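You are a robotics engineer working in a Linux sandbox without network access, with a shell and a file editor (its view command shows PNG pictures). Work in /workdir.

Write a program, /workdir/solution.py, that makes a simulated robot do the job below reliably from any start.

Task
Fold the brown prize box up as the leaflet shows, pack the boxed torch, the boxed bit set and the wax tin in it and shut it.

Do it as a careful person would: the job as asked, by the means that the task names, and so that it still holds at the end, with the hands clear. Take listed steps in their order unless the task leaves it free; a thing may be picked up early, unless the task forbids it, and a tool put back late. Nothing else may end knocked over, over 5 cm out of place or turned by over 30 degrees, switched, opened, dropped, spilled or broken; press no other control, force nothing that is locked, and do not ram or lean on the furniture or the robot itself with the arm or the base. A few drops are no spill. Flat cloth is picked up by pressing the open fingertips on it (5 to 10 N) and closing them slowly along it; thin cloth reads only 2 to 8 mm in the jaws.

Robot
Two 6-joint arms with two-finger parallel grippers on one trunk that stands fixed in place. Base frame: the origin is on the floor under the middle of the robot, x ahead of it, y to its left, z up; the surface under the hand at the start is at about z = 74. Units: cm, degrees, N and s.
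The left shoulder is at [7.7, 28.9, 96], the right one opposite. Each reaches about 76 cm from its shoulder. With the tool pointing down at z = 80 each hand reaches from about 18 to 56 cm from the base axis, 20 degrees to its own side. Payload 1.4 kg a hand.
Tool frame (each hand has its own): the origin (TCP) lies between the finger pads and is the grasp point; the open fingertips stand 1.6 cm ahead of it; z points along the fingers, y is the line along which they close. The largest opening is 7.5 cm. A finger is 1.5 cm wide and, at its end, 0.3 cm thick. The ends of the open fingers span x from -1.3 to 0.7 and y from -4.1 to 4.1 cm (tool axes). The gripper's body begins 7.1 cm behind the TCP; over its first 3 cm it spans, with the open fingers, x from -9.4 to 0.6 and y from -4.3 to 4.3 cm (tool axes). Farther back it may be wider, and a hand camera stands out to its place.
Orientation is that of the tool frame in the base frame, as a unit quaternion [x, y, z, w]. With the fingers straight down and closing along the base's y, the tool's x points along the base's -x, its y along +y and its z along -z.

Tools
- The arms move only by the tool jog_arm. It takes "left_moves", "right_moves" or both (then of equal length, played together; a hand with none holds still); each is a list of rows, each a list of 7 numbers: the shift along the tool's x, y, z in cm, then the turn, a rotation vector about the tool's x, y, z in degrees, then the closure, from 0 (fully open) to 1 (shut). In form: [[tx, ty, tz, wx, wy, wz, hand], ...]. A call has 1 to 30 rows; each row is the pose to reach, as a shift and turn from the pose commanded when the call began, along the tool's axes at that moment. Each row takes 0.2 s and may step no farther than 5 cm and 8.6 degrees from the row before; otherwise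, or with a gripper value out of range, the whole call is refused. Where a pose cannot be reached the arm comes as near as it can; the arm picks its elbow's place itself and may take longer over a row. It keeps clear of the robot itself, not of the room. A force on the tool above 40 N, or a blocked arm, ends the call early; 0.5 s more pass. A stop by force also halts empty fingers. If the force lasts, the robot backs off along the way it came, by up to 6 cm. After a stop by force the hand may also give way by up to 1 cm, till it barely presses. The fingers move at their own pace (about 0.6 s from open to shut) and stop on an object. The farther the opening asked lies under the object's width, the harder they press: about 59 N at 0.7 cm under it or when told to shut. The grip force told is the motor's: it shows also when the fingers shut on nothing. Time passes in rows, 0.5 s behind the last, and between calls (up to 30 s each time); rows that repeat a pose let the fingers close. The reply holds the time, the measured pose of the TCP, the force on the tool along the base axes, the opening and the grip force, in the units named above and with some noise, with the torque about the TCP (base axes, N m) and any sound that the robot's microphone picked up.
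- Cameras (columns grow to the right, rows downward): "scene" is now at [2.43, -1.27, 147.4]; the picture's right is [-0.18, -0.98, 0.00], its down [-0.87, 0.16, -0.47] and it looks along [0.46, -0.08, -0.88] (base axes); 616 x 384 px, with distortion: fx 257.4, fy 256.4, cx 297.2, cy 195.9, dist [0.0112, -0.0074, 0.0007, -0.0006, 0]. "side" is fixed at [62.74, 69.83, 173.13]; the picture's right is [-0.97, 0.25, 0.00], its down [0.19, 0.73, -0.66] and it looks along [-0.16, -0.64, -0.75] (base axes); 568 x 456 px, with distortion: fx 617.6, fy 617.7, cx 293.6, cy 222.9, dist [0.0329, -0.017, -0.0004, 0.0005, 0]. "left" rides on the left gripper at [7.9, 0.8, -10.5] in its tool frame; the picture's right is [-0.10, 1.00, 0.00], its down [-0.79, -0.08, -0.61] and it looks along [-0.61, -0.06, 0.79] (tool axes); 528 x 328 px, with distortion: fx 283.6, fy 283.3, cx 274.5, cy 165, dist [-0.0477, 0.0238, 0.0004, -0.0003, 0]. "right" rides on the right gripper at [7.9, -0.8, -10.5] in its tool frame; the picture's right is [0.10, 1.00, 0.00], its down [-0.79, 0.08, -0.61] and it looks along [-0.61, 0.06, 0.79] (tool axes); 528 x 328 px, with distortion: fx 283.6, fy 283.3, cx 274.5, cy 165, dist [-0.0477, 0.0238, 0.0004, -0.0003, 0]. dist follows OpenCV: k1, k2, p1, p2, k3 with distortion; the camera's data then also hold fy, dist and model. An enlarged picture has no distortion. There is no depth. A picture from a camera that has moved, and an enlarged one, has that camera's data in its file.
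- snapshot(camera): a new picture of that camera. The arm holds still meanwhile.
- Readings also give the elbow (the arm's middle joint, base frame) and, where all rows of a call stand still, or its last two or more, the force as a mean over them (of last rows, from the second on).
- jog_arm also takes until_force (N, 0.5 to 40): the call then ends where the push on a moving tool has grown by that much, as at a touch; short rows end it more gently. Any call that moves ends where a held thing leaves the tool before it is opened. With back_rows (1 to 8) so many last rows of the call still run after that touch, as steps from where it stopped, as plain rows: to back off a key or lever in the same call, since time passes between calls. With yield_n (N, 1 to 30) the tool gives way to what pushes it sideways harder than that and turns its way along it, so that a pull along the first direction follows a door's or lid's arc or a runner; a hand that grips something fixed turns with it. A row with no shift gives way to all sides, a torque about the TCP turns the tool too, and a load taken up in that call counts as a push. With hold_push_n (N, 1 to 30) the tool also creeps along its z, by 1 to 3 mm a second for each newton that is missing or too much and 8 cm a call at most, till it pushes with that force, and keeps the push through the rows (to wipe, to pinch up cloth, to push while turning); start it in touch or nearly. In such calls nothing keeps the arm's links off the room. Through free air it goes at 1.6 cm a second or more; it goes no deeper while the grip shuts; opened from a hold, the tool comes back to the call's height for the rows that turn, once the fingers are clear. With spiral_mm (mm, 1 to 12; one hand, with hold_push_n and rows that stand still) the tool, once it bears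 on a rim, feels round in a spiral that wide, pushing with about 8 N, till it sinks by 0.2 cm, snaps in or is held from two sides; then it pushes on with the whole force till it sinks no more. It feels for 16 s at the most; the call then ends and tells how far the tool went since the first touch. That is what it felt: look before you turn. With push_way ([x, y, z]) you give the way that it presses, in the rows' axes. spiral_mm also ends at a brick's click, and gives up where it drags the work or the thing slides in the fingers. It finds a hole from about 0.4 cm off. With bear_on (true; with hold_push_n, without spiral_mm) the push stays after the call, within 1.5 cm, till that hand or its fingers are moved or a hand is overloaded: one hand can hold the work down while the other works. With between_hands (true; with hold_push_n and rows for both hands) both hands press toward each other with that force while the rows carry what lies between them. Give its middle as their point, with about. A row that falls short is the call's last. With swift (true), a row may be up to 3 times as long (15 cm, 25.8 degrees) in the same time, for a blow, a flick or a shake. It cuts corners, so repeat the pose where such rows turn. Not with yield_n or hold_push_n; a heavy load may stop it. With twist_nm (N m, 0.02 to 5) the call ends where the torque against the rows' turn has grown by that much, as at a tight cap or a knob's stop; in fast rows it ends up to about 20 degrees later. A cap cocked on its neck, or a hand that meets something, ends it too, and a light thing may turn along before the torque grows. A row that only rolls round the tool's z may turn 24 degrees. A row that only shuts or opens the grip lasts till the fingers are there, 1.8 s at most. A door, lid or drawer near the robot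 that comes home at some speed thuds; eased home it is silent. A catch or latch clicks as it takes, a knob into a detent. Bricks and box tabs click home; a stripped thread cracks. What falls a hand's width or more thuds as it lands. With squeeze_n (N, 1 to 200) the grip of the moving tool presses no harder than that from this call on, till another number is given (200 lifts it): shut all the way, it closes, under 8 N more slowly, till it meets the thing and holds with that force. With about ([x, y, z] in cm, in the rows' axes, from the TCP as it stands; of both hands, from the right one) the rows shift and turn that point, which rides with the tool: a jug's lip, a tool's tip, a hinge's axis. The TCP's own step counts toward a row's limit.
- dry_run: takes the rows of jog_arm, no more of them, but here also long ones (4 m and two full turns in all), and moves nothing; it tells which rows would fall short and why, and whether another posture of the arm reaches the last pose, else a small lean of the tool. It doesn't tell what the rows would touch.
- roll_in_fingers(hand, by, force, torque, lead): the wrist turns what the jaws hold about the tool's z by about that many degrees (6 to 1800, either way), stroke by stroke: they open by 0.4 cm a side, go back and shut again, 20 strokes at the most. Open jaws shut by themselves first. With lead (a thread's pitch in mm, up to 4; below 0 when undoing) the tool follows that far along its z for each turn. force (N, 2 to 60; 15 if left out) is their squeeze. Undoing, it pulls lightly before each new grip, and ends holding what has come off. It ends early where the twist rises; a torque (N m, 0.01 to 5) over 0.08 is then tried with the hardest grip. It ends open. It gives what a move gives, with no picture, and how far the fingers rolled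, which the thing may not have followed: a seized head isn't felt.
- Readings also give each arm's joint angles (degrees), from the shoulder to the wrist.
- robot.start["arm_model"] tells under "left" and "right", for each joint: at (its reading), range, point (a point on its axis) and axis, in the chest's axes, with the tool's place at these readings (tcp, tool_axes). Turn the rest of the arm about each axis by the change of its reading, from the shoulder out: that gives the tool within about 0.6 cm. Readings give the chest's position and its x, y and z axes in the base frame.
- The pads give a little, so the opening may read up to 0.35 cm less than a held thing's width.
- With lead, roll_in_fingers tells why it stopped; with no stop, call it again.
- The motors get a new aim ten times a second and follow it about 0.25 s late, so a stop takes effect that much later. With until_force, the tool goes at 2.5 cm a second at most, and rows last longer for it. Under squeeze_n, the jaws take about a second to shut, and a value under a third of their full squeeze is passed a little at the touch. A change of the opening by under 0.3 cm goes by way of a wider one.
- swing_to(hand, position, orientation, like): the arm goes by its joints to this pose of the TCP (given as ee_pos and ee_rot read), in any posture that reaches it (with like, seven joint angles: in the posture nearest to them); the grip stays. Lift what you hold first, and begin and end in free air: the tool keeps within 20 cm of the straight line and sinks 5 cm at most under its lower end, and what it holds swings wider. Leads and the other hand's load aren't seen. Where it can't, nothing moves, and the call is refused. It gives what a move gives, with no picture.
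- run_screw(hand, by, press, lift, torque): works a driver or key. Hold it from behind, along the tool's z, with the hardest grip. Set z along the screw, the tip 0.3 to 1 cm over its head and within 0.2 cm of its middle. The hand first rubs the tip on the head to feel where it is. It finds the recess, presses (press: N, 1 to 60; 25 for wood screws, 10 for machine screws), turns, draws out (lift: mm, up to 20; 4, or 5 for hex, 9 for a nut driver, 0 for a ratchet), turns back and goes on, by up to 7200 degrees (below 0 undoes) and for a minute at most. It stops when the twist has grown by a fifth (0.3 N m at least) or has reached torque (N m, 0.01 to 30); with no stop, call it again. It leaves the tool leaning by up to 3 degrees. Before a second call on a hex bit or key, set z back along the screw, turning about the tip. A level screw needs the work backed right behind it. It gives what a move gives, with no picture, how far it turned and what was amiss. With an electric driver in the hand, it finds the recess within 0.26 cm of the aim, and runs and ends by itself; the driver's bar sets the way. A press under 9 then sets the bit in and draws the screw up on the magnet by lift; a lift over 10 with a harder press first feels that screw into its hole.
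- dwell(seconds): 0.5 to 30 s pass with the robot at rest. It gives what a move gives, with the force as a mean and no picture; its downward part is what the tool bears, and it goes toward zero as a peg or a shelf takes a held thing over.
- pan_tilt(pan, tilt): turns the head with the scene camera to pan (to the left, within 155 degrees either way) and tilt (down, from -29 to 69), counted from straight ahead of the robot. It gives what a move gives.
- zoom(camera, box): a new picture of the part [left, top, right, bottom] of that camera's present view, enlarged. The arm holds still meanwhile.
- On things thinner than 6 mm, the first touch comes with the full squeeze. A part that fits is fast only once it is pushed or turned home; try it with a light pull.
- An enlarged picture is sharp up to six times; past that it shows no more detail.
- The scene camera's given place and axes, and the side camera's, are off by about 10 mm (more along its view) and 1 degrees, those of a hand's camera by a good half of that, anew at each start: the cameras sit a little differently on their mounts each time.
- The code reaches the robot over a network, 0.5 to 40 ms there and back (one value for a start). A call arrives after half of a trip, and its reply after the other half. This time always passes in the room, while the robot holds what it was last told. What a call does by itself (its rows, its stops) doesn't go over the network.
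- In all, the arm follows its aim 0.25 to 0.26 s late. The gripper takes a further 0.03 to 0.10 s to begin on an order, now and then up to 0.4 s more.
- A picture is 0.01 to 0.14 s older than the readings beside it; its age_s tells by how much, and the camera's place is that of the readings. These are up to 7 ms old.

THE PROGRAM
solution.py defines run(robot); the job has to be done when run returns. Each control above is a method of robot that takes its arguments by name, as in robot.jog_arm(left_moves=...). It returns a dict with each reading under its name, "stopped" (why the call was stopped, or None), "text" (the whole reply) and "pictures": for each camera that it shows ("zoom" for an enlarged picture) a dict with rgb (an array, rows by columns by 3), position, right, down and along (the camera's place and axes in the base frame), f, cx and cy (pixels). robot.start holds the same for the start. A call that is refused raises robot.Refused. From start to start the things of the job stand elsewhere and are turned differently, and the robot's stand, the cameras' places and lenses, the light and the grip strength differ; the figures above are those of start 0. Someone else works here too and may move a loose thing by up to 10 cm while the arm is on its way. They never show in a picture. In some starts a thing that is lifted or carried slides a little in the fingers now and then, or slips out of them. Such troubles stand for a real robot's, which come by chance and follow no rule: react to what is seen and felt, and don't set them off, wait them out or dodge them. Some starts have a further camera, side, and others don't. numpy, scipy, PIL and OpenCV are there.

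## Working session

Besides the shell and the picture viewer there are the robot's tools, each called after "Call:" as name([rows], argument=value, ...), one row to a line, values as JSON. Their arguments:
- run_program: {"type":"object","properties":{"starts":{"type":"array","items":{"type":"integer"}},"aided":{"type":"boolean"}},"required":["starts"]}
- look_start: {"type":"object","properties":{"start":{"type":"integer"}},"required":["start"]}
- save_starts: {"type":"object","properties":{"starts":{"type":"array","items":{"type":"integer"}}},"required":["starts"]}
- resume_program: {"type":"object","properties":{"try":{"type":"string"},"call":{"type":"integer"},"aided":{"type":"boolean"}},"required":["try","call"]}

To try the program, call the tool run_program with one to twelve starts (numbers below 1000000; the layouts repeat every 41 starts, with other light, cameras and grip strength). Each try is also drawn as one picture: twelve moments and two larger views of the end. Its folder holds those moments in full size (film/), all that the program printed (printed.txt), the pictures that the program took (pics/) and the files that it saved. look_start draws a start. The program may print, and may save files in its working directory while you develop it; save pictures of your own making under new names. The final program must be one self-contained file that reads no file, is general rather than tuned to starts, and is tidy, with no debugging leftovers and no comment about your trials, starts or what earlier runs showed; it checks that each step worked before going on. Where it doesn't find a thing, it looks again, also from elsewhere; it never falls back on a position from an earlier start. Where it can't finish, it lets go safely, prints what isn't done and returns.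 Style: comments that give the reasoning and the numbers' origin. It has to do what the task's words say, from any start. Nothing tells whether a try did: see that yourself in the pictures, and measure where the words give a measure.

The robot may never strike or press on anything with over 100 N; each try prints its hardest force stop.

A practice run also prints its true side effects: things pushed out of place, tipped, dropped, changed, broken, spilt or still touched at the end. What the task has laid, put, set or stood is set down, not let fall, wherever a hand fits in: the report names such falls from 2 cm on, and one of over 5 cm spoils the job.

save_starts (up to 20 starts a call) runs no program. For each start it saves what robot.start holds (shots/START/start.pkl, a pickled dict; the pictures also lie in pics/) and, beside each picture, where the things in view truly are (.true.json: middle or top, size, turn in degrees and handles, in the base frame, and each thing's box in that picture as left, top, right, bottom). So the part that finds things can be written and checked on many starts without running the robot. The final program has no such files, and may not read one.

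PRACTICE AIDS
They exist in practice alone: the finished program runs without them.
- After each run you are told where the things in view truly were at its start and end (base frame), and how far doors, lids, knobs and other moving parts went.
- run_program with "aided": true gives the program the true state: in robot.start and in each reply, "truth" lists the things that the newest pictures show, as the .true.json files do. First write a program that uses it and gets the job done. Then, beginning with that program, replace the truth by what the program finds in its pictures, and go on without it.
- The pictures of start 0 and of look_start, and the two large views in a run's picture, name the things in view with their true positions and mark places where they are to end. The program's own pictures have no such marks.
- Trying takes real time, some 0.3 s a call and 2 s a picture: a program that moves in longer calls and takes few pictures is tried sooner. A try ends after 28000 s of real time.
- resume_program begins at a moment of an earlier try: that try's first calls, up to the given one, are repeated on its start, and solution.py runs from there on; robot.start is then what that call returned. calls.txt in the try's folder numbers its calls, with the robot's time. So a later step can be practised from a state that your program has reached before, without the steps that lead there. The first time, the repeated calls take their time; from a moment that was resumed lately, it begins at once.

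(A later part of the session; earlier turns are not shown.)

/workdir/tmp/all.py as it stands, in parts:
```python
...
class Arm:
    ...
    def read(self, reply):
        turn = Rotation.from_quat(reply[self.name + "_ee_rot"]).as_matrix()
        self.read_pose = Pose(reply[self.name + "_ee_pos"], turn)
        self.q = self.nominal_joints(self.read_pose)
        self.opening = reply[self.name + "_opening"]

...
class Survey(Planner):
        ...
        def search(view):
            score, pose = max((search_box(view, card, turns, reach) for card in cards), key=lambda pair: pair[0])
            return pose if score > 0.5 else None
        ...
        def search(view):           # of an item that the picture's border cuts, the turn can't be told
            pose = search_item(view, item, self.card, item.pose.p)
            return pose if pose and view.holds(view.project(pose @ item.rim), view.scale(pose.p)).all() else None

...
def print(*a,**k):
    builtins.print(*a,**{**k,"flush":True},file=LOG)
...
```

```bash
cd /workdir && sed -n 212,392p src/70_fold.py
```

```text
        length, strokes = PANELS[name].length, []
        for (hand, way, cost), first, last in product(ways_astride(self.card.crease[name], (0, -2, 2), range(-30, 31, 15)),
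                                                      (-16, -10, -4), range(most - 90, 15, -8)):
            # The inner finger needs room in the fold.
            depth = min((edge[2] + CARD / 2) / cos(first), length - np.interp(last, (35, 60), (0.7, 1.3)))
            tip, slants = edge - RY(first) @ V(0, 0, depth), np.linspace(min(angle - first, 80), 90, 5)
            over = way.hooking(tip - V(0.8, 0, 0), first, 2.4 - edge[0])
            closing = [way.hooking(tip + RY(first + slant - angle) @ edge - edge, first,
                                   (depth * cos(slant) + CARD) / sin(slant), V(0, 0, -4)) for slant in slants]
            leaning = [way.clamping(rock, length - depth, 0, 4) for rock in np.linspace(first, last, 5)]
            stops = [up(over, 5), over, *closing, *leaning, *[way.clamping(0, length - depth, wide) for wide in (0, 4)],
                     way.clamping(0, length + 2.5, 4)]
            strokes.append(Stroke(hand, stops, [self.card] * len(stops),
                                  cost / 2 + (most - 90 - last) / 40 + max(45 - angle + first, 0) / 60))
        stroke = self.best_alone(allowed(strokes, [name, PANELS[name].parent]))
        hand = stroke.hand
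        self.approach({hand: stroke.stops[0]})
        self.go(hand, *landing(stroke.stops[1]))
        self.go(hand, *stroke.stops[2:8], speed=2)
        self.note(self.arms[hand].opening, hand, name)
        self.go(hand, *stroke.stops[8:-3], speed=4)
        self.wait(SET_TIME - 1)
        self.note(self.arms[hand].opening, hand, name)
        self.go(hand, *stroke.stops[-3:], speed=6)

    def crease_strokes(self):
        """Ways to go through the steps of SCOOP, from where the front wall now stands, and of CREASING."""
        edge, _ = free_edge(self.card, "front wall", "inner wall")
        begun, low = self.card.angles["front wall"], edge[2] < 1.3
        steps = [(begun, 0, np.interp(edge[2], (1.2, 2.5), (0.9, 0.3)), 5)]
        steps += [step for step in SCOOP if step[0] > min(begun, 50) + 3]
        cards = [self.card.bent({"front wall": angle}) for angle, *_ in steps]
        later = [self.card.bent(dict(zip(FRONT_CHAIN, angles))) for angles, *_ in CREASING]
        crease, strokes = self.card.crease["front wall"], []
        # Only an upright finger reaches right down the 3 mm edge of a flat card.
        seats = product(((-4, 7.5), (-7, 5)), (-22, 22, -14, 14)) if low else product([(-25, 3)], (0, -15, 15))
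        for hand, along, facing, ((lean, wide), first), last in product(HANDS, (0, -2, 2), (-90, 90), seats, range(-30, 31, 15)):
            stops = []
            for angle, past, share, twist in steps:
                way = Astride(crease, along, facing, np.interp(angle, (9, 11, 35, 70), (0 if low else first, first, first, last)))
                rock, twist = np.interp(angle, (10, 50, 70), (lean, -5, -10)), twist * np.sign(first)
                past, turn = max(past, min((edge[2] + CARD / 2) / cos(rock), 1.5)), RY(angle - begun)
                tip = turn @ edge + RY(max(angle, 90 + rock)) @ V(past, 0, 0)
                touch = tip if angle > 90 + rock else turn @ edge
                lever = np.cross(V(0, 1, 0), touch) / (touch @ touch) * min((angle - begun) / 15, 1)
                force = CREASE_TORQUE * lever - min(share, steps[0][2]) * THRUST * unit(touch)
                if angle > 30:
                    force[2] = min(force[2], -2.5)
                if not stops:           # the fingertip slides up to the edge on the table
                    tip, press = tip - V(0, 0, 0.2 * low), V(3.5, 0, -4.5) * low
                    beside = way.hooking(tip - V(0.9, 0, 0), rock, wide, press * V(0, 0, 0.7), twist)
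                    stops, force = [up(beside, 5), beside, way.hooking(tip, rock, wide, press, twist)], force + press
                stops.append(way.hooking(tip, rock, np.interp(angle, (22, 70), (wide, min(wide, 3.5))), force, twist))
            for card, (_, width, inward, upward) in zip(later, CREASING):
                end, slope = free_edge(card, "front wall", "inner wall")
                stops.append(way.hooking(end + RY(slope) @ V(2.0, 0, 0), slope - 90, width, V(inward, 0, upward)))
            cost = abs(abs(first) - 22 * low) / 60 + abs(last) / 100 + abs(along) / 120 + abs(lean + 4) / 100 * low
            strokes.append(Stroke(hand, [*stops, up(stops[-1], 5)], [self.card] * 3 + cards + later + later[-1:], cost))
        return allowed(strokes, ["floor", *FRONT_CHAIN])

    def crease_stroke(self):
        """Scoop the front wall up by the inner wall's edge, then take that in the jaws and crease it."""
        inward = self.card.crease["front wall"].R[:, 0]
        # The pin stands in line with the thrust, or the box would turn, and on the floor, or that would tip up.
        stroke, hold = self.begin_pinned(self.crease_strokes(), V(*product((-4.5, -2, 0, 2, 4.5), [-6.2], [CARD])),
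                                         V(0, 0, -20) - 0.5 * THRUST * inward)
        hand, stops = stroke.hand, stroke.stops
        self.go(hand, up(stops[1], 1))
        self.settle(hand, tolerance=0.2)

        def carried_to(place):
            self.go(hand, place, speed=1.3)
            self.note('|', hand, *FRONT_CHAIN)
            return (self.arms[hand].tip.p - place[0].p) @ inward < 1.8      # a finger that has lost the edge runs on

        for _ in range(6):
            self.go(hand, *stops[1:4], speed=3)
            if all(map(carried_to, stops[:-9][4:8])):
                break
            self.go(hand, up(stops[5], 1), up(stops[1], 2.5))
        else:
            raise Trouble("the finger did not catch the inner wall")
        self.go(hand, *stops[min(7, len(stops) - 9):-8], speed=3)
        self.note('', hand, *FRONT_CHAIN)
        self.go(hand, *stops[-8:-6], speed=3)
        self.note('', hand, *FRONT_CHAIN)
        self.wait(SET_TIME - 2)
        self.go(hand, *stops[-6:-3], speed=3)
        self.wait(SET_TIME - 1)
        self.note('', hand, *FRONT_CHAIN)
        self.go(hand, *stops[-3:], speed=5)
        self.unpin(hold)

    def ear_turns(self, name, most):
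        """Ways to turn an ear in with the jaws loosely round it. They also keep its side from tipping
        inward, which would jam the ear's corner on the card below. A wrist that can't go all the way
        may stop once the ear will stay half turned."""
        side, angles = PANELS[name].parent, self.card.angles
        strokes, tilts = [], (0, -18, 18, -36, 36)
        for end, cost in (most, 0), (105, 0.45):
            turns = V(*np.linspace(angles[name], end, 7), sprung_back(end) + 10)
            cards = [self.card.bent({name: turn, side: max(angles[side], 84)}) for turn in turns]
            upright = Pose((-3.4, 0, 0), RX(-90 * np.sign(cards[0].frame[name].R[2, 1]))) @ Pose((0, 0, -0.2))
            for hand, facing, first, last in product(HANDS, (0, 180), tilts, tilts):
                sweep = [stop(card.frame[name] @ upright @ Pose(R=tool(facing, np.interp(turn, (0, end), (first, last)))), 0.45)
                         for card, turn in zip(cards, turns)]
                before, after = stop(sweep[0][0], 3), stop(sweep[-1][0], 2.4)
                strokes.append(Stroke(hand, [up(before, 3.5), before, *sweep, after, up(after, 4)],
                                      [self.card] * 2 + cards + cards[-1:] * 2, cost + (abs(first) + abs(last)) / 300))
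        return allowed(strokes, [name])

    def flap_pushes(self, name, most):
        """Ways to push a half-folded side or ear on with shut fingers. An ear is pushed low down,
        where that tips its side the least."""
        turns = *np.linspace(self.card.angles[name], most, 6), sprung_back(most)
        cards, force = [self.card.bent({name: turn}) for turn in turns], 0.9 if name in EARS else 5.5
        spot = V(-3.4, -0.9 * self.card.frame[name].R[2, 1], 0) if name in EARS else V(-3, 0, 0)
        strokes = [stroke for hand in HANDS for stroke in self.pushes(hand, name, spot, cards, (0, *[force] * 5, 0))]
        for stroke in strokes:
            after = touching(cards[-1], name, spot, stroke.stops[-1][0].R, gap=0.8)
            stroke.stops = [up(stroke.stops[1], 4), *stroke.stops[1:], after, up(after, 4)]
            stroke.cards += cards[-1:] * 2
        return strokes

    def turn_stroke(self, name, most):
        """Turn a flap well past upright while the other hand pins the box, and let the fold set."""
        strokes = self.ear_turns(name, most) if self.card.angles[name] < 45 else self.flap_pushes(name, most - 2)
        spots = V(*FLOOR_SPOTS, *RIM_SPOTS, *product((-5, 0, 5), (-18, 14.5), [CARD]))
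        spots = spots[self.card.distance(self.card.pose @ spots, ["floor", "lid", "wall top", "inner wall"]) < 0.3]
        stroke, hold = self.begin_pinned(strokes, spots)
        self.go(stroke.hand, *stroke.stops[1:3], stroke.stops[2], *stroke.stops[3:-3], speed=6)
        self.wait(SET_TIME - 1)
        self.note('held', stroke.hand, name, PANELS[name].parent)
        self.go(stroke.hand, *stroke.stops[-3:-1], *stroke.stops[-2:], speed=7)
        self.unpin(hold)

    def raise_stroke(self):
        """Hold a front wall that has sunk too far for the roll upright, so that it sets higher."""
        stroke, hold = self.begin_pinned(roll_strokes(self.card, FRONT_CHAIN[:2], FRONT_RAISE, [0.9] * len(FRONT_RAISE)))
        self.go(stroke.hand, stroke.stops[1])
        self.go(stroke.hand, *stroke.stops[2:-1], speed=4)
        self.wait(SET_TIME - 1)
        self.peek()
        self.go(stroke.hand, up(stroke.stops[-3], 0), up(stroke.stops[-3], 7))
        self.unpin(hold)

    def front_stroke(self):
        """Roll the front wall over the ears with one hand. Then the other presses on its top while
        the first pinches the double wall, until the tabs click into their slots."""
        strokes = front_strokes(self.card)
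        rolled, presses = strokes[0].cards[-1].bent({name: 88 for name in ROLLED if name not in FRONT_CHAIN}), []
        for hand in HANDS:
            for press in self.holds(hand, [rolled], V((-7.2, 7.2, 4.75), (7.2, 7.2, 4.75)), V(0, 0, -28)):
                _, across, slant = abs(self.card.pose.R.T @ press.stops[1][0].R[:, 0])
                press.add_cost(0.2 * (1 - across) + 0.4 * slant)        # the fingertips should lie across the narrow top
                presses.append(press)
        touched, ends = [*FRONT_CHAIN, "near front ear", "far front ear"], []
        for stroke in allowed(strokes, touched):
            self.rate(stroke)
        for pinch in (up(stroke.stops[-2], 0) for stroke in strokes if stroke.hand == "left"):
            # Having rolled the wall, the hand may lean another way to make room for the other.
            if leading := [stroke for stroke in strokes if stroke.score > -np.inf and (stroke.stops[-2][0].gap(pinch[0]) < V(1, 85)).all()]:
                best = max(leading, key=lambda stroke: stroke.score)
                lean = best.stops[-2][0].gap(pinch[0])[1]
                ends.append(Stroke(best.hand, [pinch, pinch, up(pinch, 8)], [rolled] * 3, 1 - best.score + lean / 300,
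                                   [stroke for stroke in leading if stroke.hand == best.hand], shared=2))
        end, press = self.best_pair(allowed(ends, touched), allowed(presses, touched))
        hand, pinch = end.hand, end.stops[0][0]
        try:
            if self.card.rolled:
                self.approach({hand: up(stop(pinch, 3.5), 6)})
                self.go(hand, pinch)
            else:
                self.roll_over(end, rolled)
            self.lock_tabs(hand, pinch, press)
        except Trouble:
            # A wall that springs back would wedge in half-open jaws and be carried off.
            if self.arms[hand].tip.gap(pinch)[0] < 9:
                self.withdraw(hand, 0, FULL_OPENING)
            raise
```

```bash
cd /workdir && cat src/90_job.py; cat tmp/lg.sh tmp/tr.sh; cat dev/x.py
```

```text
# ------------------------------------------------------------------ the job

MOST_TRIES = 6          # at any one step
# Poses of the box (x, y, turn) to choose from, and those at which both arms have the most room
# before and after the front wall is rolled.
BOX_POSES = V(*product(np.arange(26, 50, 1.5), np.arange(-28, 12, 1.5), range(-40, 41, 4)))
HANDIEST = {False: V(38, -10, -3), True: V(35.5, -7, 14)}
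FARTHEST_RIGHT = -26    # with the blank beyond this y, the left hand gets too few views of it
IN_SIGHT = 16           # where the box comes nearer than this x, the arms' plate hides more than a corner of it


def carried(points, poses, back=False):
    """Points of the box frame as they lie with the box at each of these poses, or the other way round."""
    flat, origins, turns = points[:, :2] @ (1, 1j), poses[:, :2] @ (1, 1j), np.exp(1j * np.radians(poses[:, 2]))
    flat = (flat[:, None] - origins) / turns if back else flat[:, None] * turns + origins
    return np.stack([flat.real, flat.imag, 0 * flat.real], -1)


class Job(Packer):
    """Decides what to do next, and where the box should lie for it."""

    def __init__(self, robot):
        super().__init__(robot)
        self.tries = Counter()

    def awkwardness(self, poses):
        """A cost for having the box at each of these poses."""
        card, shape = self.card, Card(Pose(), self.card.angles)
        # The table must lie under the fingers that pin the floor and that lift the near flaps.
        supported = [(-7, -4, 0), (-7, 3, 0)]
        supported += [(-13.5, 0, 0)] * int(card.angles["near side"] < 45)
        supported += [(-2, 18, 0)] * int(card.angles["front wall"] < 15 and card.angles["far front ear"] > 60)
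        supported += [(-12.5, -19, 0)] * int(card.rolled and card.angles["near wing"] < 45)
        overhang = -self.inside_edge(carried(V(*supported), poses)).min(0)
        corners = carried(shape.corners, poses)
        leaflet = -(self.leaflet.inv() @ corners)[..., 0].max(0)
        items = np.full(len(poses), 9.0)
        for item, share in product([item for item in self.items if not item.packed], (0.5, 1)):
            rim = carried(item.pose @ item.rim, share * poses + (1 - share) * V(*card.pose.p[:2], card.pose.yaw), back=True)
            gaps = shape.distance(rim.reshape(-1, 3), ["floor", *ROLLED]).reshape(rim.shape[:2])
            if not card.rolled:         # a finger has to get in before the inner wall's edge
                gaps = np.minimum(gaps, np.linalg.norm(rim - V(0, 17.5, 0), axis=2) - 1.2)
            items = np.minimum(items, gaps.min(0) + 2 * (1 - share))
        lacks = V(overhang / 0.6, (5.5 - self.inside_edge(poses)) / 0.3, (5.5 - leaflet) / 2, (2.5 - leaflet) / 0.3,
                  (1.8 - items) / 0.3, (self.along_table(corners).max(0) + 1 - self.clutter) / 0.3,
                  (IN_SIGHT - corners[..., 0].min(0)) / 1.5)
        return (((poses - HANDIEST[card.rolled]) / V(4, 4, 8)) ** 2).sum(1) + (np.maximum(lacks, 0) ** 2).sum(0)

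    def better_pose(self, do, cramped):
        """The handiest pose of the box at which a rehearsal finds a way to do the step, if that
        is worth the move or the arms are too cramped where it now lies."""
        real = self.card
        *costs, present = self.awkwardness(np.vstack([BOX_POSES, V(*real.pose.p[:2], real.pose.yaw)]))
        failed = [real.pose] if cramped else []
        try:
            for k in np.argsort(costs):
                if len(failed) > 12 or (costs[k] > present - 2 and not cramped):
                    break
                pose = on_table(*BOX_POSES[k])
                if not any((pose.gap(tried) < V(2.5, 7)).all() for tried in failed):
                    self.card, self.rehearsing = Card(pose, real.angles), True
                    with suppress(Trouble):
                        do()
                    failed.append(pose)
        except Ready:
            return self.card.pose
        finally:
            self.card, self.rehearsing = real, False
        return None

    def let_go(self):
        """From wherever a stroke broke off: stop pressing, free the fingers and lift them clear."""
        for hand, arm in sorted(self.arms.items(), key=lambda pair: -pair[1].push[2]):      # the pinning hand last
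            if arm.tip.p[2] < TABLE + 20:
                self.withdraw(hand, 7, min(arm.opening + 1.5, FULL_OPENING))

    def flap_step(self, name, most):
        """Lift a flap until the jaws can take it, then bend it over."""
        angle, extra = self.card.angles[name], 5 * self.tries["bend the " + name]
        if name in EARS or "side" in name and angle >= 45:
            return "bend the " + name, {name: 85}, lambda: self.turn_stroke(name, most)
        # Low angles are hard to see, and those of the far flaps read too small.
        doubt = 2 * max(self.tries["lift the " + name] - self.tries["bend the " + name], 0)
        doubt += min(angle, 4) * name.startswith("far")
        if lifts := sum(int(angle + doubt < least) for least in ((4, 9, 16) if "side" in name else (5, 16))):
            return "lift the " + name, {name: 24}, lambda: self.lift_stroke(name, lifts)
        return "bend the " + name, {name: 77}, lambda: self.clamp_stroke(name, min(most + extra, 150))

    def next_step(self):
        """The first thing on the leaflet that is still to do: its name, the angles that it
        should leave, and how to do it."""
        card, angles = self.card, self.card.angles

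        def short(name, enough):
            return angles[name] < enough - 4 * self.tries["bend the " + name]

        if not card.rolled:
            for side in SIDES:
                if short(side + " side", 80) and angles[side + " front ear"] < 25:
                    return self.flap_step(side + " side", 146)
            for name in "near front ear", "far front ear":
                if short(name, 72):
                    return self.flap_step(name, 147)
            if angles["wall top"] + angles["inner wall"] < 25:
                return "crease the inner wall", dict(zip(FRONT_CHAIN, (46, 4, 46))), self.crease_stroke
            if angles["front wall"] < 36:
                return "raise the front wall", {"front wall": 52}, self.raise_stroke
            return "roll the front wall", ROLLED, self.front_stroke
        if not self.clicked and self.tries["lock the tabs"] < 2:
            return "lock the tabs", dict(zip(FRONT_CHAIN, (52, 20, 70))), self.front_stroke
        for name in "near back ear", "far back ear":
            # An ear that stands short of about 80 degrees wedges the back wall down.
            if short(name, 77 + 4 * self.tries["lift the lid"] if card.lid_turn < 13 else 64) and card.lid_turn < 80:
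                return self.flap_step(name, 150)
        if card.lid_turn < 13:
            for name, most, enough in ("near wing", 135, 62), ("far wing", 135, 62), ("lid flap", 150, 70):
                if short(name, enough):
                    return self.flap_step(name, most)
            return "lift the lid", {"back wall": 18, "lid": 4}, self.lid_lift
        if card.lid_turn < 40:
            return "raise the back wall", {"back wall": 48, "lid": 7, "near back ear": 86, "far back ear": 86}, self.back_stroke
        for item in self.items:
            if card.lid_turn < 80 and (item is self.fallen or not item.packed):
                return "pack the " + item.name, {}, lambda: self.pack_stroke(item)
        if card.lid_turn < 172 or min(angles[name] for name in (*WINGS, "lid flap")) < 50:
            return "shut the lid", SHUT, self.shut_stroke
        return None

    def attempt(self, do, outcome):
        """Do a step and see what came of it. Returns the trouble that it ran into, if any."""
        before, trouble, self.fallen = self.card, None, None
        try:
            do()
            self.card = self.card.bent(outcome)
        except (Trouble, self.robot.Refused) as error:
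            trouble = error
            self.note_trouble(error)
            self.let_go()
        self.wary = not isinstance(trouble, Moved)          # a false alarm must not come again and again
        self.observe(self.card.bent(outcome), before)
        return trouble

    def fetch_stroke(self):
        """Put aside an item that lies where the blank is wanted. If there is none, drag the blank there."""
        wanted = Card(on_table(*HANDIEST[False]))

        def gap(item, pose):
            return wanted.distance(pose @ item.rim).min()

        for item in sorted(self.items, key=lambda item: gap(item, item.pose)):
            if (present := gap(item, item.pose)) < 4 and (places := self.free_places(item, "right", 56)):
                gaps = V(*[gap(item, place) for place in places])
                with suppress(NoRoom):
                    return self.carry(item, list(compress(places, gaps > max(present + 1.5, gaps.max() - 1.5))))
        self.drag(on_table(*BOX_POSES[self.awkwardness(BOX_POSES).argmin()]))

    def survey(self):
        """Find everything and calibrate both arms. A blank that lies under the right arm's foot, where the
        left hand can't go, is first fetched out by the right hand."""
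        self.look_round()
        if self.card.pose.p[1] < FARTHEST_RIGHT:
            self.calibrate(self.arms["right"])
            for _ in range(2 * MOST_TRIES):
                if self.card.pose.p[1] < FARTHEST_RIGHT + 3:
                    self.note_step("fetch")
                    self.attempt(self.fetch_stroke, {})
            self.look_round()
        for arm in self.arms.values():
            self.calibrate(arm)

    def work(self):
        """Do step after step until the box is seen to be packed and shut."""
        trouble, rounds = None, Counter()
        while step := self.next_step():
            what, outcome, do = step
            if self.tries[what] >= MOST_TRIES or rounds[what] >= 2 * MOST_TRIES:
                raise Trouble("could not " + what + (": %s" % trouble if trouble else ""))
            self.variety, self.demand = min(0.15 * self.tries[what], 0.4), 0 if rounds[what] < 2 else -2
            if goal := self.better_pose(do, isinstance(trouble, NoRoom)):
                self.note_step("move to", goal)
                self.attempt(lambda: (self.slide if self.card.rolled else self.drag)(goal), {})
            self.note_step(what)
            trouble = self.attempt(do, outcome)
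            rounds[what] += 1
            self.tries[what] += not isinstance(trouble, (NoRoom, Moved))        # these come before anything is touched


def run(robot):
    job = Job(robot)
    try:
        job.survey()
        job.work()
        if not job.clicked:
            print("Not sure: the front wall stands, but its tabs were not heard to click.")
    except Exception as trouble:        # whatever went wrong, the hands must not be left pressing
        with suppress(Trouble, robot.Refused):
            job.let_go()
        print("Not done, the box is not folded, packed and shut: %s." % trouble)
#!/bin/bash
# compact log
python3 - "$@" <<'EOP'
import sys,re
t=open('/workdir/runs/%s/log.txt'%sys.argv[1]).read()
t=re.sub(r' *>>\[(\d+)\] stopped in row \d+ \((.)\w+ hand\): the (held|force)[^\n]*\n',r' {\1\2 \3}',t)
t=re.sub(r' *>>\[(\d+)\] ([^\n]*)\n',r' {\1 \2}',t)
t=re.sub(r'fit0 \n +=>','=>',t); t=re.sub(r' +',' ',t); t=re.sub(r'\[ ','[',t)
t=re.sub(r' (wt=8[2-9]|iw=9[0-7])\b','',t); t=re.sub(r'\[\d+\] [lr]\[[^(]*\([^)]*\)','P',t) if len(sys.argv)<4 else t
pat=sys.argv[2] if len(sys.argv)>2 else ''
for b in re.split(r'\n(?=#|<)',t):
    if re.search(pat,b): print(b)
EOP
OMP_NUM_THREADS=1 python /workdir/tmp/tr.py "$@" | sed 's/  */ /g;s/\[ /[/g;s/ \]/]/g'
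class Dev(Logged,Job): pass
def script(robot):
    if robot.start['time']>1:
        job=resume(Dev,robot); job.tries=Counter(); job.wary=False; job.summary=''; job.survey=lambda:None
    else: job=Dev(robot)
    try:
        job.survey(); vars(job).pop('survey',0); print('room',job.leaflet.p,job.leaflet.yaw,job.table_edge.p,job.table_edge.yaw,job.wall,job.clutter); job.work(); job.summary+=' DONE'
    except (Trouble,robot.Refused) as e: job.summary+=' GAVE UP '+str(e); job.let_go()
    finally: builtins.print(job.summary)
MOST_TRIES=3
```

```bash
cd /workdir && bash tmp/lg.sh 097_start67 shut full; echo ------; bash tmp/lg.sh 097_start43 'shut|pack the b' full; ls runs/097_start67 | head -30
```

```text
#532 shut lid <0.40 r[-7 -4]z[1 -6] l[10 -2]z[4 4]> <0.84 r[-3 -21]z[0 -5] l[-5 7]z[1 3]> :45,8,76,77e-0.0,-0.1 :45,8,76,77e0.0,0.1 :63,10,76,77e0.1,-0.0 :79,12,76,77e0.1,0.1 :91,19,76,77e-0.0,0.2 :91,40,76,77e0.1,-0.0 :91,38,76,77e-0.1,-0.1 :91,37,76,77e0.0,0.2 :91,37,76,77e0.1,0.4 [550] l[10.3 -1.9 8.3]e[-0.1 0.1 -0.4]o0.0 r[-6.4 -2.1 9.5]e[0.2 0.1 0.4]o7.4 (32.2,-5.8,6.8) bw=91 l=37 lf=76 nbe=90 nW=76
[552] l[9. -1.8 8.2]e[-0.1 -0. -0.3]o0.0 r[-6.3 -1.9 9.3]e[-0.2 0.4 -0.1]o6.1 (32.0,-5.7,6.1) bw=91 lf=76 nbe=90 nW=76
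[554] l[8.6 -1.9 8.3]e[-0.6 -0.3 -0.1]o0.0 r[-5.8 -2.2 9.5]e[-0.3 0.3 -0.1]o4.7 (32.2,-5.6,6.9) bw=91 lf=76 nbe=90 nW=98 fW=81
[556] l[10.1 -1.2 6.7]e[1. -0.8 1.1]o0.0 r[-4.3 -0.5 8.6]e[1.2 0.5 1.7]o4.8 (33.4,-4.3,6.3) bw=91 l=46 lf=76 nbe=90 nW=104 fW=80
TROUBLE Trouble a wing caught on its side
[557] l[10.1 -1.2 6.7]e[1. -0.8 1.1]o0.0 r[-4.3 -0.5 8.6]e[1.2 0.5 1.7]o4.8 (33.4,-4.3,6.3) bw=91 l=46 lf=76 nbe=90 nW=104 fW=80
fit11 fit10 
 => [567 1126s] (37.1,-4.0,10.8) bw=54 l=16 lf=85 nbe=90 fW=81 T (35.0,-4.8,4.3) bw=86 l=23 lf=76 nW=77 fW=77 [-0.6 -3.7] [4.1 1.6] [-4. 2.6]
#567 shut lid <0.18 r[-7 -4]z[1 -8] l[11 -2]z[0 3]> <0.92 r[-3 -17]z[0 -5] l[-5 7]z[0 3]> :86,23,77,77e0.0,-0.2 :86,23,77,77e0.1,0.1 :56,26,77,77e0.1,0.0 :70,27,77,77e0.3,0.1 :83,32,77,77e0.2,0.1 :91,38,77,77e0.2,0.2 :91,38,77,77e0.0,-0.2 :91,37,77,77e0.0,0.0 :91,37,77,77e0.1,0.1 [585] l[10.7 -2. 8.7]e[-0.1 -0. 0. ]o0.0 r[-6.8 -2.1 9.3]e[-0.1 0.1 0.1]o7.4 (36.1,-2.5,11.4) bw=91 l=37 lf=76 nW=77 fW=77
[587] l[9.5 -1.7 8.1]e[-0.1 0.1 -0.4]o0.0 r[-6.6 -2. 9.1]e[-0.5 0.4 -0.3]o6.1 (35.9,-2.4,10.2) bw=91 lf=76 nW=77 fW=77
[589] l[9.2 -1.9 8.2]e[-0.6 -0.4 -0.1]o0.0 r[-5.9 -2.3 9.3]e[-0.5 0.3 -0.3]o4.8 (36.0,-2.4,10.8) lf=76 nW=96 fW=77
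[591] l[10.5 -1.2 6.8]e[1.2 -0.7 1.2]o0.0 r[-4.4 -0.6 8.4]e[1.1 0.4 1.4]o4.8 (37.0,-0.8,13.2) bw=91 l=46 lf=76 nW=103 fW=76
TROUBLE Trouble a wing caught on its side
[592] l[10.5 -1.2 6.8]e[1.2 -0.7 1.2]o0.0 r[-4.4 -0.6 8.4]e[1.1 0.4 1.4]o4.8 (37.0,-0.8,13.2) bw=91 l=46 lf=76 nW=103 fW=76
fit3 
 => [599 1171s] (38.3,-1.0,14.5) l=19 lf=88 T (38.3,-1.3,9.9) bw=83 l=33 lf=76 fW=76 [-0.6 -3.9] [4. 1.6] [-4. 2.6]
#608 shut lid <0.18 r[-7 -4]z[1 -8] l[10 -2]z[0 3]> <0.84 r[-3 -17]z[0 -5] l[5 7]z[0 3]> :48,23,77,77e-0.0,-0.0 :48,24,77,77e0.1,-0.1 :57,27,77,77e0.2,-0.2 :71,28,77,77e0.3,0.1 :83,32,77,77e0.3,0.1 :91,39,77,77e0.3,0.1 :91,38,77,77e0.1,-0.2 :91,38,77,77e0.1,0.1 :91,37,77,77e0.1,0.2 [626] l[10.4 -1.6 8.4]e[-0.1 0.3 -0.2]o0.0 r[-6.8 -2. 9.4]e[-0.2 0.1 0.2]o7.3 (33.9,-5.1,12.1) l=37 lf=76 fW=77
[628] l[9.4 -1.7 7.9]e[0.1 0.1 -0.6]o0.0 r[-6.7 -2. 9.1]e[-0.6 0.3 -0.3]o6.1 (33.9,-5.1,12.1) bw=91 lf=76 fW=77
[630] l[8.9 -1.6 8.2]e[-0.4 -0. -0.1]o0.0 r[-5.9 -2.4 9.4]e[-0.4 0.2 -0.2]o4.7 (33.9,-4.8,12.7) l=39 lf=76 nW=96
[632] l[8.8 -0.4 5.5]e[-0.3 0. -0.1]o0.0 r[-5.7 -0.7 6.9]e[-0.1 0.3 -0. ]o4.7 (34.0,-4.8,12.9) bw=91 l=62 lf=76 nW=99 fW=87
------
#531 shut lid <0.41 r[-7 -4]z[1 -8] l[11 -2]z[0 3]> <0.94 r[-3 -22]z[0 -5] l[-5 7]z[1 3]> :44,6,76,77e0.0,-0.0 :44,6,76,77e0.1,0.1 :67,8,76,77e0.1,-0.0 :81,9,76,77e0.2,0.1 :91,19,76,77e0.0,0.1 :91,38,76,77e-0.0,-0.1 :91,36,76,77e-0.1,-0.1 :91,36,76,77e-0.0,0.1 :91,35,76,77e-0.0,0.3 [549] l[10.4 -1.9 8.6]e[-0.2 0. -0.1]o0.0 r[-6.3 -2.1 9.5]e[0.3 0. 0.3]o7.3 (33.2,-6.6,6.8) bw=91 l=35 lf=82 nbe=90 fbe=90
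[551] l[9.4 -1.7 8. ]e[0.1 0.1 -0.5]o0.0 r[-6.3 -2.1 9.4]e[-0.2 0.3 -0. ]o6.1 (32.9,-6.4,5.6) bw=91 l=37 lf=82 nbe=90 fbe=90
[553] l[9. -1.7 8.1]e[-0.3 -0.2 -0.2]o0.0 r[-5.9 -2.2 9.5]e[-0.5 0.3 -0.1]o4.7 (33.0,-6.2,6.4) bw=91 l=38 lf=82 nbe=90 nW=94 fbe=90 fW=80
[555] l[10.5 -0.9 6.6]e[1.3 -0.5 1.1]o0.0 r[-4.3 -0.4 8.4]e[1.2 0.6 1.4]o4.7 (34.3,-4.9,6.7) bw=91 l=45 lf=82 nbe=90 nW=103 fbe=90 fW=82
TROUBLE Trouble a wing caught on its side
[556] l[10.5 -0.9 6.6]e[1.3 -0.5 1.1]o0.0 r[-4.3 -0.4 8.4]e[1.2 0.6 1.4]o4.7 (34.3,-4.9,6.7) bw=91 l=45 lf=82 nbe=90 nW=103 fbe=90 fW=82
fit14 fit14 
 => [566 1116s] (37.4,-3.4,9.5) bw=40 l=31 lf=86 nbe=90 nW=80 T (35.0,-3.8,2.6) bw=84 lf=82 nW=77 fbe=89 [2.7 -3.7] [-3.2 1.7] [4.3 3. ]
#566 shut lid <0.19 r[-7 -4]z[1 -8] l[11 -2]z[0 3]> <0.83 r[-3 -17]z[0 -5] l[5 7]z[2 3]> :84,22,77,77e-0.0,0.0 :84,22,77,77e-0.0,0.2 :65,26,77,77e0.0,-0.1 :79,28,77,77e0.3,-0.0 :87,31,77,77e0.2,-0.1 :91,39,77,77e0.2,-0.1 :91,38,77,77e0.2,-0.2 :91,37,77,77e0.0,-0.0 :91,37,77,77e0.0,0.1 [584] l[10.5 -2. 8.8]e[-0.1 -0. 0.1]o0.0 r[-6.6 -2.1 9.3]e[0. 0. 0.1]o7.1 (37.0,-3.1,8.3) l=37 lf=81 nW=77 fbe=90
[586] l[9.4 -1.6 8.1]e[0. 0.2 -0.4]o0.0 r[-6.5 -2. 9.3]e[-0.5 0.3 -0.2]o6.0 (36.9,-3.1,8.3) bw=91 lf=81 nW=77 fbe=90
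[588] l[8.7 -1.5 8.1]e[-0.2 0.1 -0.3]o0.0 r[-6. -2.3 9.3]e[-0.6 0.2 -0.3]o4.7 (36.9,-3.0,9.2) lf=81 nW=93 fbe=90 fW=89
[590] l[8.9 -0.3 5.5]e[-0.1 0.1 -0.1]o0.0 r[-5.6 -0.8 7. ]e[-0.1 0.2 0. ]o4.7 (37.2,-2.9,9.4) bw=91 l=61 lf=81 nW=98 fbe=90 fW=88
calls.txt
film
film.png
index.pkl
log.txt
peek_0101.png
peek_0177.png
peek_0245.png
peek_0461.png
peek_0479.png
peek_0502.png
peek_0550.png
peek_0552.png
peek_0554.png
peek_0556.png
peek_0557.png
peek_0585.png
peek_0587.png
peek_0589.png
peek_0591.png
peek_0592.png
peek_0626.png
peek_0628.png
peek_0630.png
peek_0632.png
peek_0642.png
peek_0644.png
peek_0646.png
peek_0648.png
peek_0650.png
```

```bash
cd /workdir && bash tmp/lg.sh 097_start65 'roll|raise the f|lock' full; echo -----;  bash tmp/lg.sh 097_start48 'roll|raise the f|lock|crease' full
```

```text
#284 roll front wall <0.78 l[-4 7]z[-6 0] r[7 7]z[0 0]> <0.85 l[-4 13]z[0 6] r[-4 -4]z[-2 -6]> :92,4,56,99e0.1,0.0 0:92,6,74,98,76e-0.1,-0.2 2:92,9,84,98,76/3.8 {304l force} {307l held}0:53,0,68,83,78/3.2 0:55,0,68,83,78/2.7 0:62,-1,57,82,78e0.3,-2.2 0:75,-2,38,84,74e0.7,-1.5 {314l held}0.8:71,1,29e0.9,0.3 0.8:-0,9,41e0.5,0.6 0.7:-0,7,40e0.4,0.5 0.9:2,4,37e0.4,0.6 0.8:4,5,35e0.4,0.6 0.7:1,5,35e0.3,0.7 0.6:1,4,37e0.4,0.7 fit0 => [398 746s] (36.7,-20.8,-1.5) fw=17 iw=33 ns=72 nbe=3 T (36.8,-20.8,-2.1) fw=13 wt=5 iw=37 ns=67 nfe=80 nbe=-1 fs=79 
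-----
#206 crease inner wall <0.38 l[-2 15]z[0 1] r[4 -6]z[1 -6]> |:4,2,2e0.2,-0.3 |:6,4,4e0.2,0.0 |:8,7,6e0.2,-0.1 |:18,12,10e-0.1,-0.6 :50,17,14e-1.4,0.1 :90,4,-2e0.4,0.6 :16,15,86e0.1,-0.5 => [226 479s] (37.1,-9.7,-0.4) fw=42 wt=3 iw=48 T (37.0,-9.6,-0.2) fw=39 wt=6 nfe=82 fs=72 
#226 roll front wall <0.60 l[-4 7]z[-6 0] r[7 7]z[-1 -3]> <0.85 l[-4 13]z[0 6] r[-4 -4]z[-2 -6]> :91,8,58,91e-0.2,-0.2 0:90,8,72,91,78e-0.4,-0.1 1:92,8,82,98,77/3.8 3:89,20,110,89,82/3.6 0:89,24,115,89,83/3.3 0:89,27,116,89,84e0.3,-2.3 0:90,25,118,90,84e0.6,-1.7 TROUBLE Trouble the inner wall did not go down
[251] l[-3.9 7. 0.3]e[0. 0.1 0. ]o7.5 (39.1,-8.7,0.1) fw=52 wt=9 iw=66 ns=81 nfe=82 fs=79
=> [258 519s] (37.0,-9.3,-0.2) fw=53 wt=18 iw=55 ns=83 fs=78 T (37.1,-9.2,-0.3) wt=9 iw=66 ns=81 nfe=82 
#258 roll front wall <0.53 l[-4 7]z[-6 0] r[7 7]z[-1 -3]> <0.80 l[-4 11]z[0 6] r[0 -4]z[-2 -5]> :76,16,93,86e1.3,1.9 9:76,16,96,86,82/3.6 9:78,17,104,88,86/3.6 9:79,17,104,88,86/3.3 9:82,18,105,88,85/2.6 9:86,18,106,89,83/1.9 3:90,25,118,89,84/1.1 0.8:46,10,67e0.7,0.5 0.8:44,10,66e0.7,0.5 0.7:44,10,65e0.4,0.4 0.9:43,10,65e0.4,0.4 0.8:42,10,65e0.4,0.4 0.7:42,10,65e0.4,0.4 0.6:42,10,65e0.4,0.5 => [377 666s] (36.6,-6.4,-4.0) fw=43 iw=57 ns=80 nfe=77 T (36.7,-6.4,-4.0) fw=41 wt=10 iw=65 nfe=74 ffe=83 
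#377 roll front wall <0.46 l[-4 7]z[-6 0] r[7 7]z[0 -3]> <0.57 l[-4 8]z[0 7] r[0 -4]z[-1 -6]> :93,10,65,102e0.2,0.2 0:92,12,71,95,75e0.1,0.1 0:91,13,80,93,76e0.1,0.2 5:91,15,99,92,79/3.7 8:90,23,108,90,82/2.7 9:89,28,114,89,84/2.2 9:90,44,123,90,86/1.2 {401l held} {402 stopped (left hand): the held thing left the tool; the commanded pose is now the measured one} {404 stopped (left hand): the held thing left the tool; the commanded pose is now the measured one}0.8:90,70,110e0.0,0.1 {416 heard: click, click}=> [423 732s] (36.7,-6.5,-4.3) fw=90 wt=90 ns=90 nfe=90 fs=90 ffe=90 T (36.7,-6.4,-4.2) 
```

```bash
cd /workdir && cat > tmp/a5.py <<'E'
import re,glob,sys
for d in sorted(glob.glob('runs/0[89]*_start*/log.txt')):
    t=open(d).read()
    for b in re.split(r'\n(?=#)',t):
        if not re.match(r'#\d+ shut',b): continue
        P=re.findall(r'\[(\d+)\] l\[([^\]]*)\]e\[([^\]]*)\]o\S+ r\[([^\]]*)\]e\[([^\]]*)\]o(\S+) \(([^)]*)\)([^\n]*)',b)
        if len(P)<4 or float(P[0][5])<6: continue
        def g(s,k):
            m=re.search(k+r'=(\d+)',s); return m[1] if m else '~'
        f=lambda s:[float(x) for x in s.split()]
        print(d[5:16].ljust(12),'X' if 'wing caught' in b else ' ',' | '.join('l%.1f e%+.1f r%.1f e%+.1f n%s f%s'%(f(p[1])[0],f(p[2])[0],f(p[3])[0],f(p[4])[0],g(p[7],'nW'),g(p[7],'fW')) for p in P[1:4]), 'z%.1f'%f(P[2][1])[2])
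E
python tmp/a5.py
```

```text
(no output)
```

```bash
cd /workdir && grep -n -A12 'shut' runs/097_start43/log.txt | head -20 | cut -c1-300; ls -d runs/0[89]*_start* | sed 's/_start.*//' | uniq -c
```

```text
87:#531 shut lid  <0.41 r[-7 -4]z[ 1 -8] l[11 -2]z[0 3]> <0.94 r[ -3 -22]z[ 0 -5] l[-5  7]z[1 3]>  :44,6,76,77e0.0,-0.0 :44,6,76,77e0.1,0.1 :67,8,76,77e0.1,-0.0 :81,9,76,77e0.2,0.1 :91,19,76,77e0.0,0.1 :91,38,76,77e-0.0,-0.1 :91,36,76,77e-0.1,-0.1 :91,36,76,77e-0.0,0.1 :91,35,76,77e-0.0,0.3 [549]  l
88-[551]  l[ 9.4 -1.7  8. ]e[ 0.1  0.1 -0.5]o0.0 r[-6.3 -2.1  9.4]e[-0.2  0.3 -0. ]o6.1 (32.9,-6.4,5.6) wt=86 iw=93 bw=91 l=37 lf=82 nbe=90 fbe=90
89-[553]  l[ 9.  -1.7  8.1]e[-0.3 -0.2 -0.2]o0.0 r[-5.9 -2.2  9.5]e[-0.5  0.3 -0.1]o4.7 (33.0,-6.2,6.4) wt=86 iw=93 bw=91 l=38 lf=82 nbe=90 nW=94 fbe=90 fW=80
90-[555]  l[10.5 -0.9  6.6]e[ 1.3 -0.5  1.1]o0.0 r[-4.3 -0.4  8.4]e[1.2 0.6 1.4]o4.7 (34.3,-4.9,6.7) wt=86 iw=93 bw=91 l=45 lf=82 nbe=90 nW=103 fbe=90 fW=82
91-TROUBLE Trouble a wing caught on its side
92-[556]  l[10.5 -0.9  6.6]e[ 1.3 -0.5  1.1]o0.0 r[-4.3 -0.4  8.4]e[1.2 0.6 1.4]o4.7 (34.3,-4.9,6.7) wt=86 iw=93 bw=91 l=45 lf=82 nbe=90 nW=103 fbe=90 fW=82
93-fit14 fit14 
94-   => [566 1116s] (37.4,-3.4,9.5) bw=40 l=31 lf=86 nbe=90 nW=80 T (35.0,-3.8,2.6) wt=86 iw=93 bw=84 lf=82 nW=77 fbe=89 [ 2.7 -3.7] [-3.2  1.7] [4.3 3. ]
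95:#566 shut lid  <0.19 r[-7 -4]z[ 1 -8] l[11 -2]z[0 3]> <0.83 r[ -3 -17]z[ 0 -5] l[5 7]z[2 3]>  :84,22,77,77e-0.0,0.0 :84,22,77,77e-0.0,0.2 :65,26,77,77e0.0,-0.1 :79,28,77,77e0.3,-0.0 :87,31,77,77e0.2,-0.1 :91,39,77,77e0.2,-0.1 :91,38,77,77e0.2,-0.2 :91,37,77,77e0.0,-0.0 :91,37,77,77e0.0,0.1 [584] 
96-[586]  l[ 9.4 -1.6  8.1]e[ 0.   0.2 -0.4]o0.0 r[-6.5 -2.   9.3]e[-0.5  0.3 -0.2]o6.0 (36.9,-3.1,8.3) wt=86 iw=93 bw=91 lf=81 nW=77 fbe=90
97-[588]  l[ 8.7 -1.5  8.1]e[-0.2  0.1 -0.3]o0.0 r[-6.  -2.3  9.3]e[-0.6  0.2 -0.3]o4.7 (36.9,-3.0,9.2) wt=86 iw=93 lf=81 nW=93 fbe=90 fW=89
98-[590]  l[ 8.9 -0.3  5.5]e[-0.1  0.1 -0.1]o0.0 r[-5.6 -0.8  7. ]e[-0.1  0.2  0. ]o4.7 (37.2,-2.9,9.4) wt=86 iw=93 bw=91 l=61 lf=81 nW=98 fbe=90 fW=88
99-<0.65 l[0 5]z[0 1] r[-3 -1]z[ 0 -6]> <0.56 r[ 0 -9]z[-4 -7] l[0 5]z[0 1]> [600]  l[0.1 5.1 9.2]e[ 0.1 -0.1  0.1]o6.0 r[-0.2 -9.4  3. ]e[-0.2 -0.2 -0.1]o0.0 (36.8,-2.6,7.7) wt=86 iw=93 bw=91 l=60 lf=81 fbe=90
100-[602]  l[0.1 5.  8.9]e[ 0.1  0.8 -0.3]o4.2 r[-0.1 -8.2  3. ]e[-0.1 -0.2 -0.2]o0.0 (36.8,-2.5,7.7) wt=86 iw=93 bw=91 lf=84 fbe=90
101-[604]  l[-0.1  4.3  8.2]e[-0.1  0.2 -0.4]o3.3 r[-0.2 -7.9  3.1]e[-0.2  0.1 -0.1]o0.0 (36.9,-2.9,8.0) wt=86 iw=93 l=69 lf=102 fbe=90
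102-[606]  l[-0.   5.   4.9]e[-0.   0.1 -0.2]o3.3 r[-0.3 -7.9  3. ]e[-0.3  0.1 -0.1]o0.0 (36.9,-2.9,8.0) wt=86 iw=93 l=83 lf=102 fbe=90
103-[608]  l[0.1 4.8 5.3]e[ 0.1 -0.6  0.4]o4.6 r[-0.2 -8.1  2.8]e[-0.2 -0.  -0.3]o0.0 (36.9,-2.8,8.0) wt=86 iw=93 l=80 lf=98 fbe=89
104-[612]  l[0.1 6.  4.1]e[ 0.1 -0.1 -0.5]o5.2 r[ -0.8 -10.4   4.4]e[-0.   0.1 -0. ]o0.0 (36.9,-2.3,8.4) wt=86 iw=93 bw=91 l=92 lf=88 fbe=91
105-fit0 
106-   => [615 1186s] (37.3,-2.5,9.2) bw=91 l=87 lf=89 nW=96 fW=90 T (37.3,-2.4,9.1) wt=86 iw=93 l=92 nW=87 fbe=91 fW=87 
      2 runs/080
      2 runs/081
      2 runs/082
      4 runs/083
      8 runs/084
      1 runs/085
      8 runs/086
     10 runs/087
      5 runs/089
      2 runs/090
      1 runs/091
      1 runs/092
      1 runs/093
      1 runs/094
      2 runs/095
     10 runs/096
     12 runs/097
```

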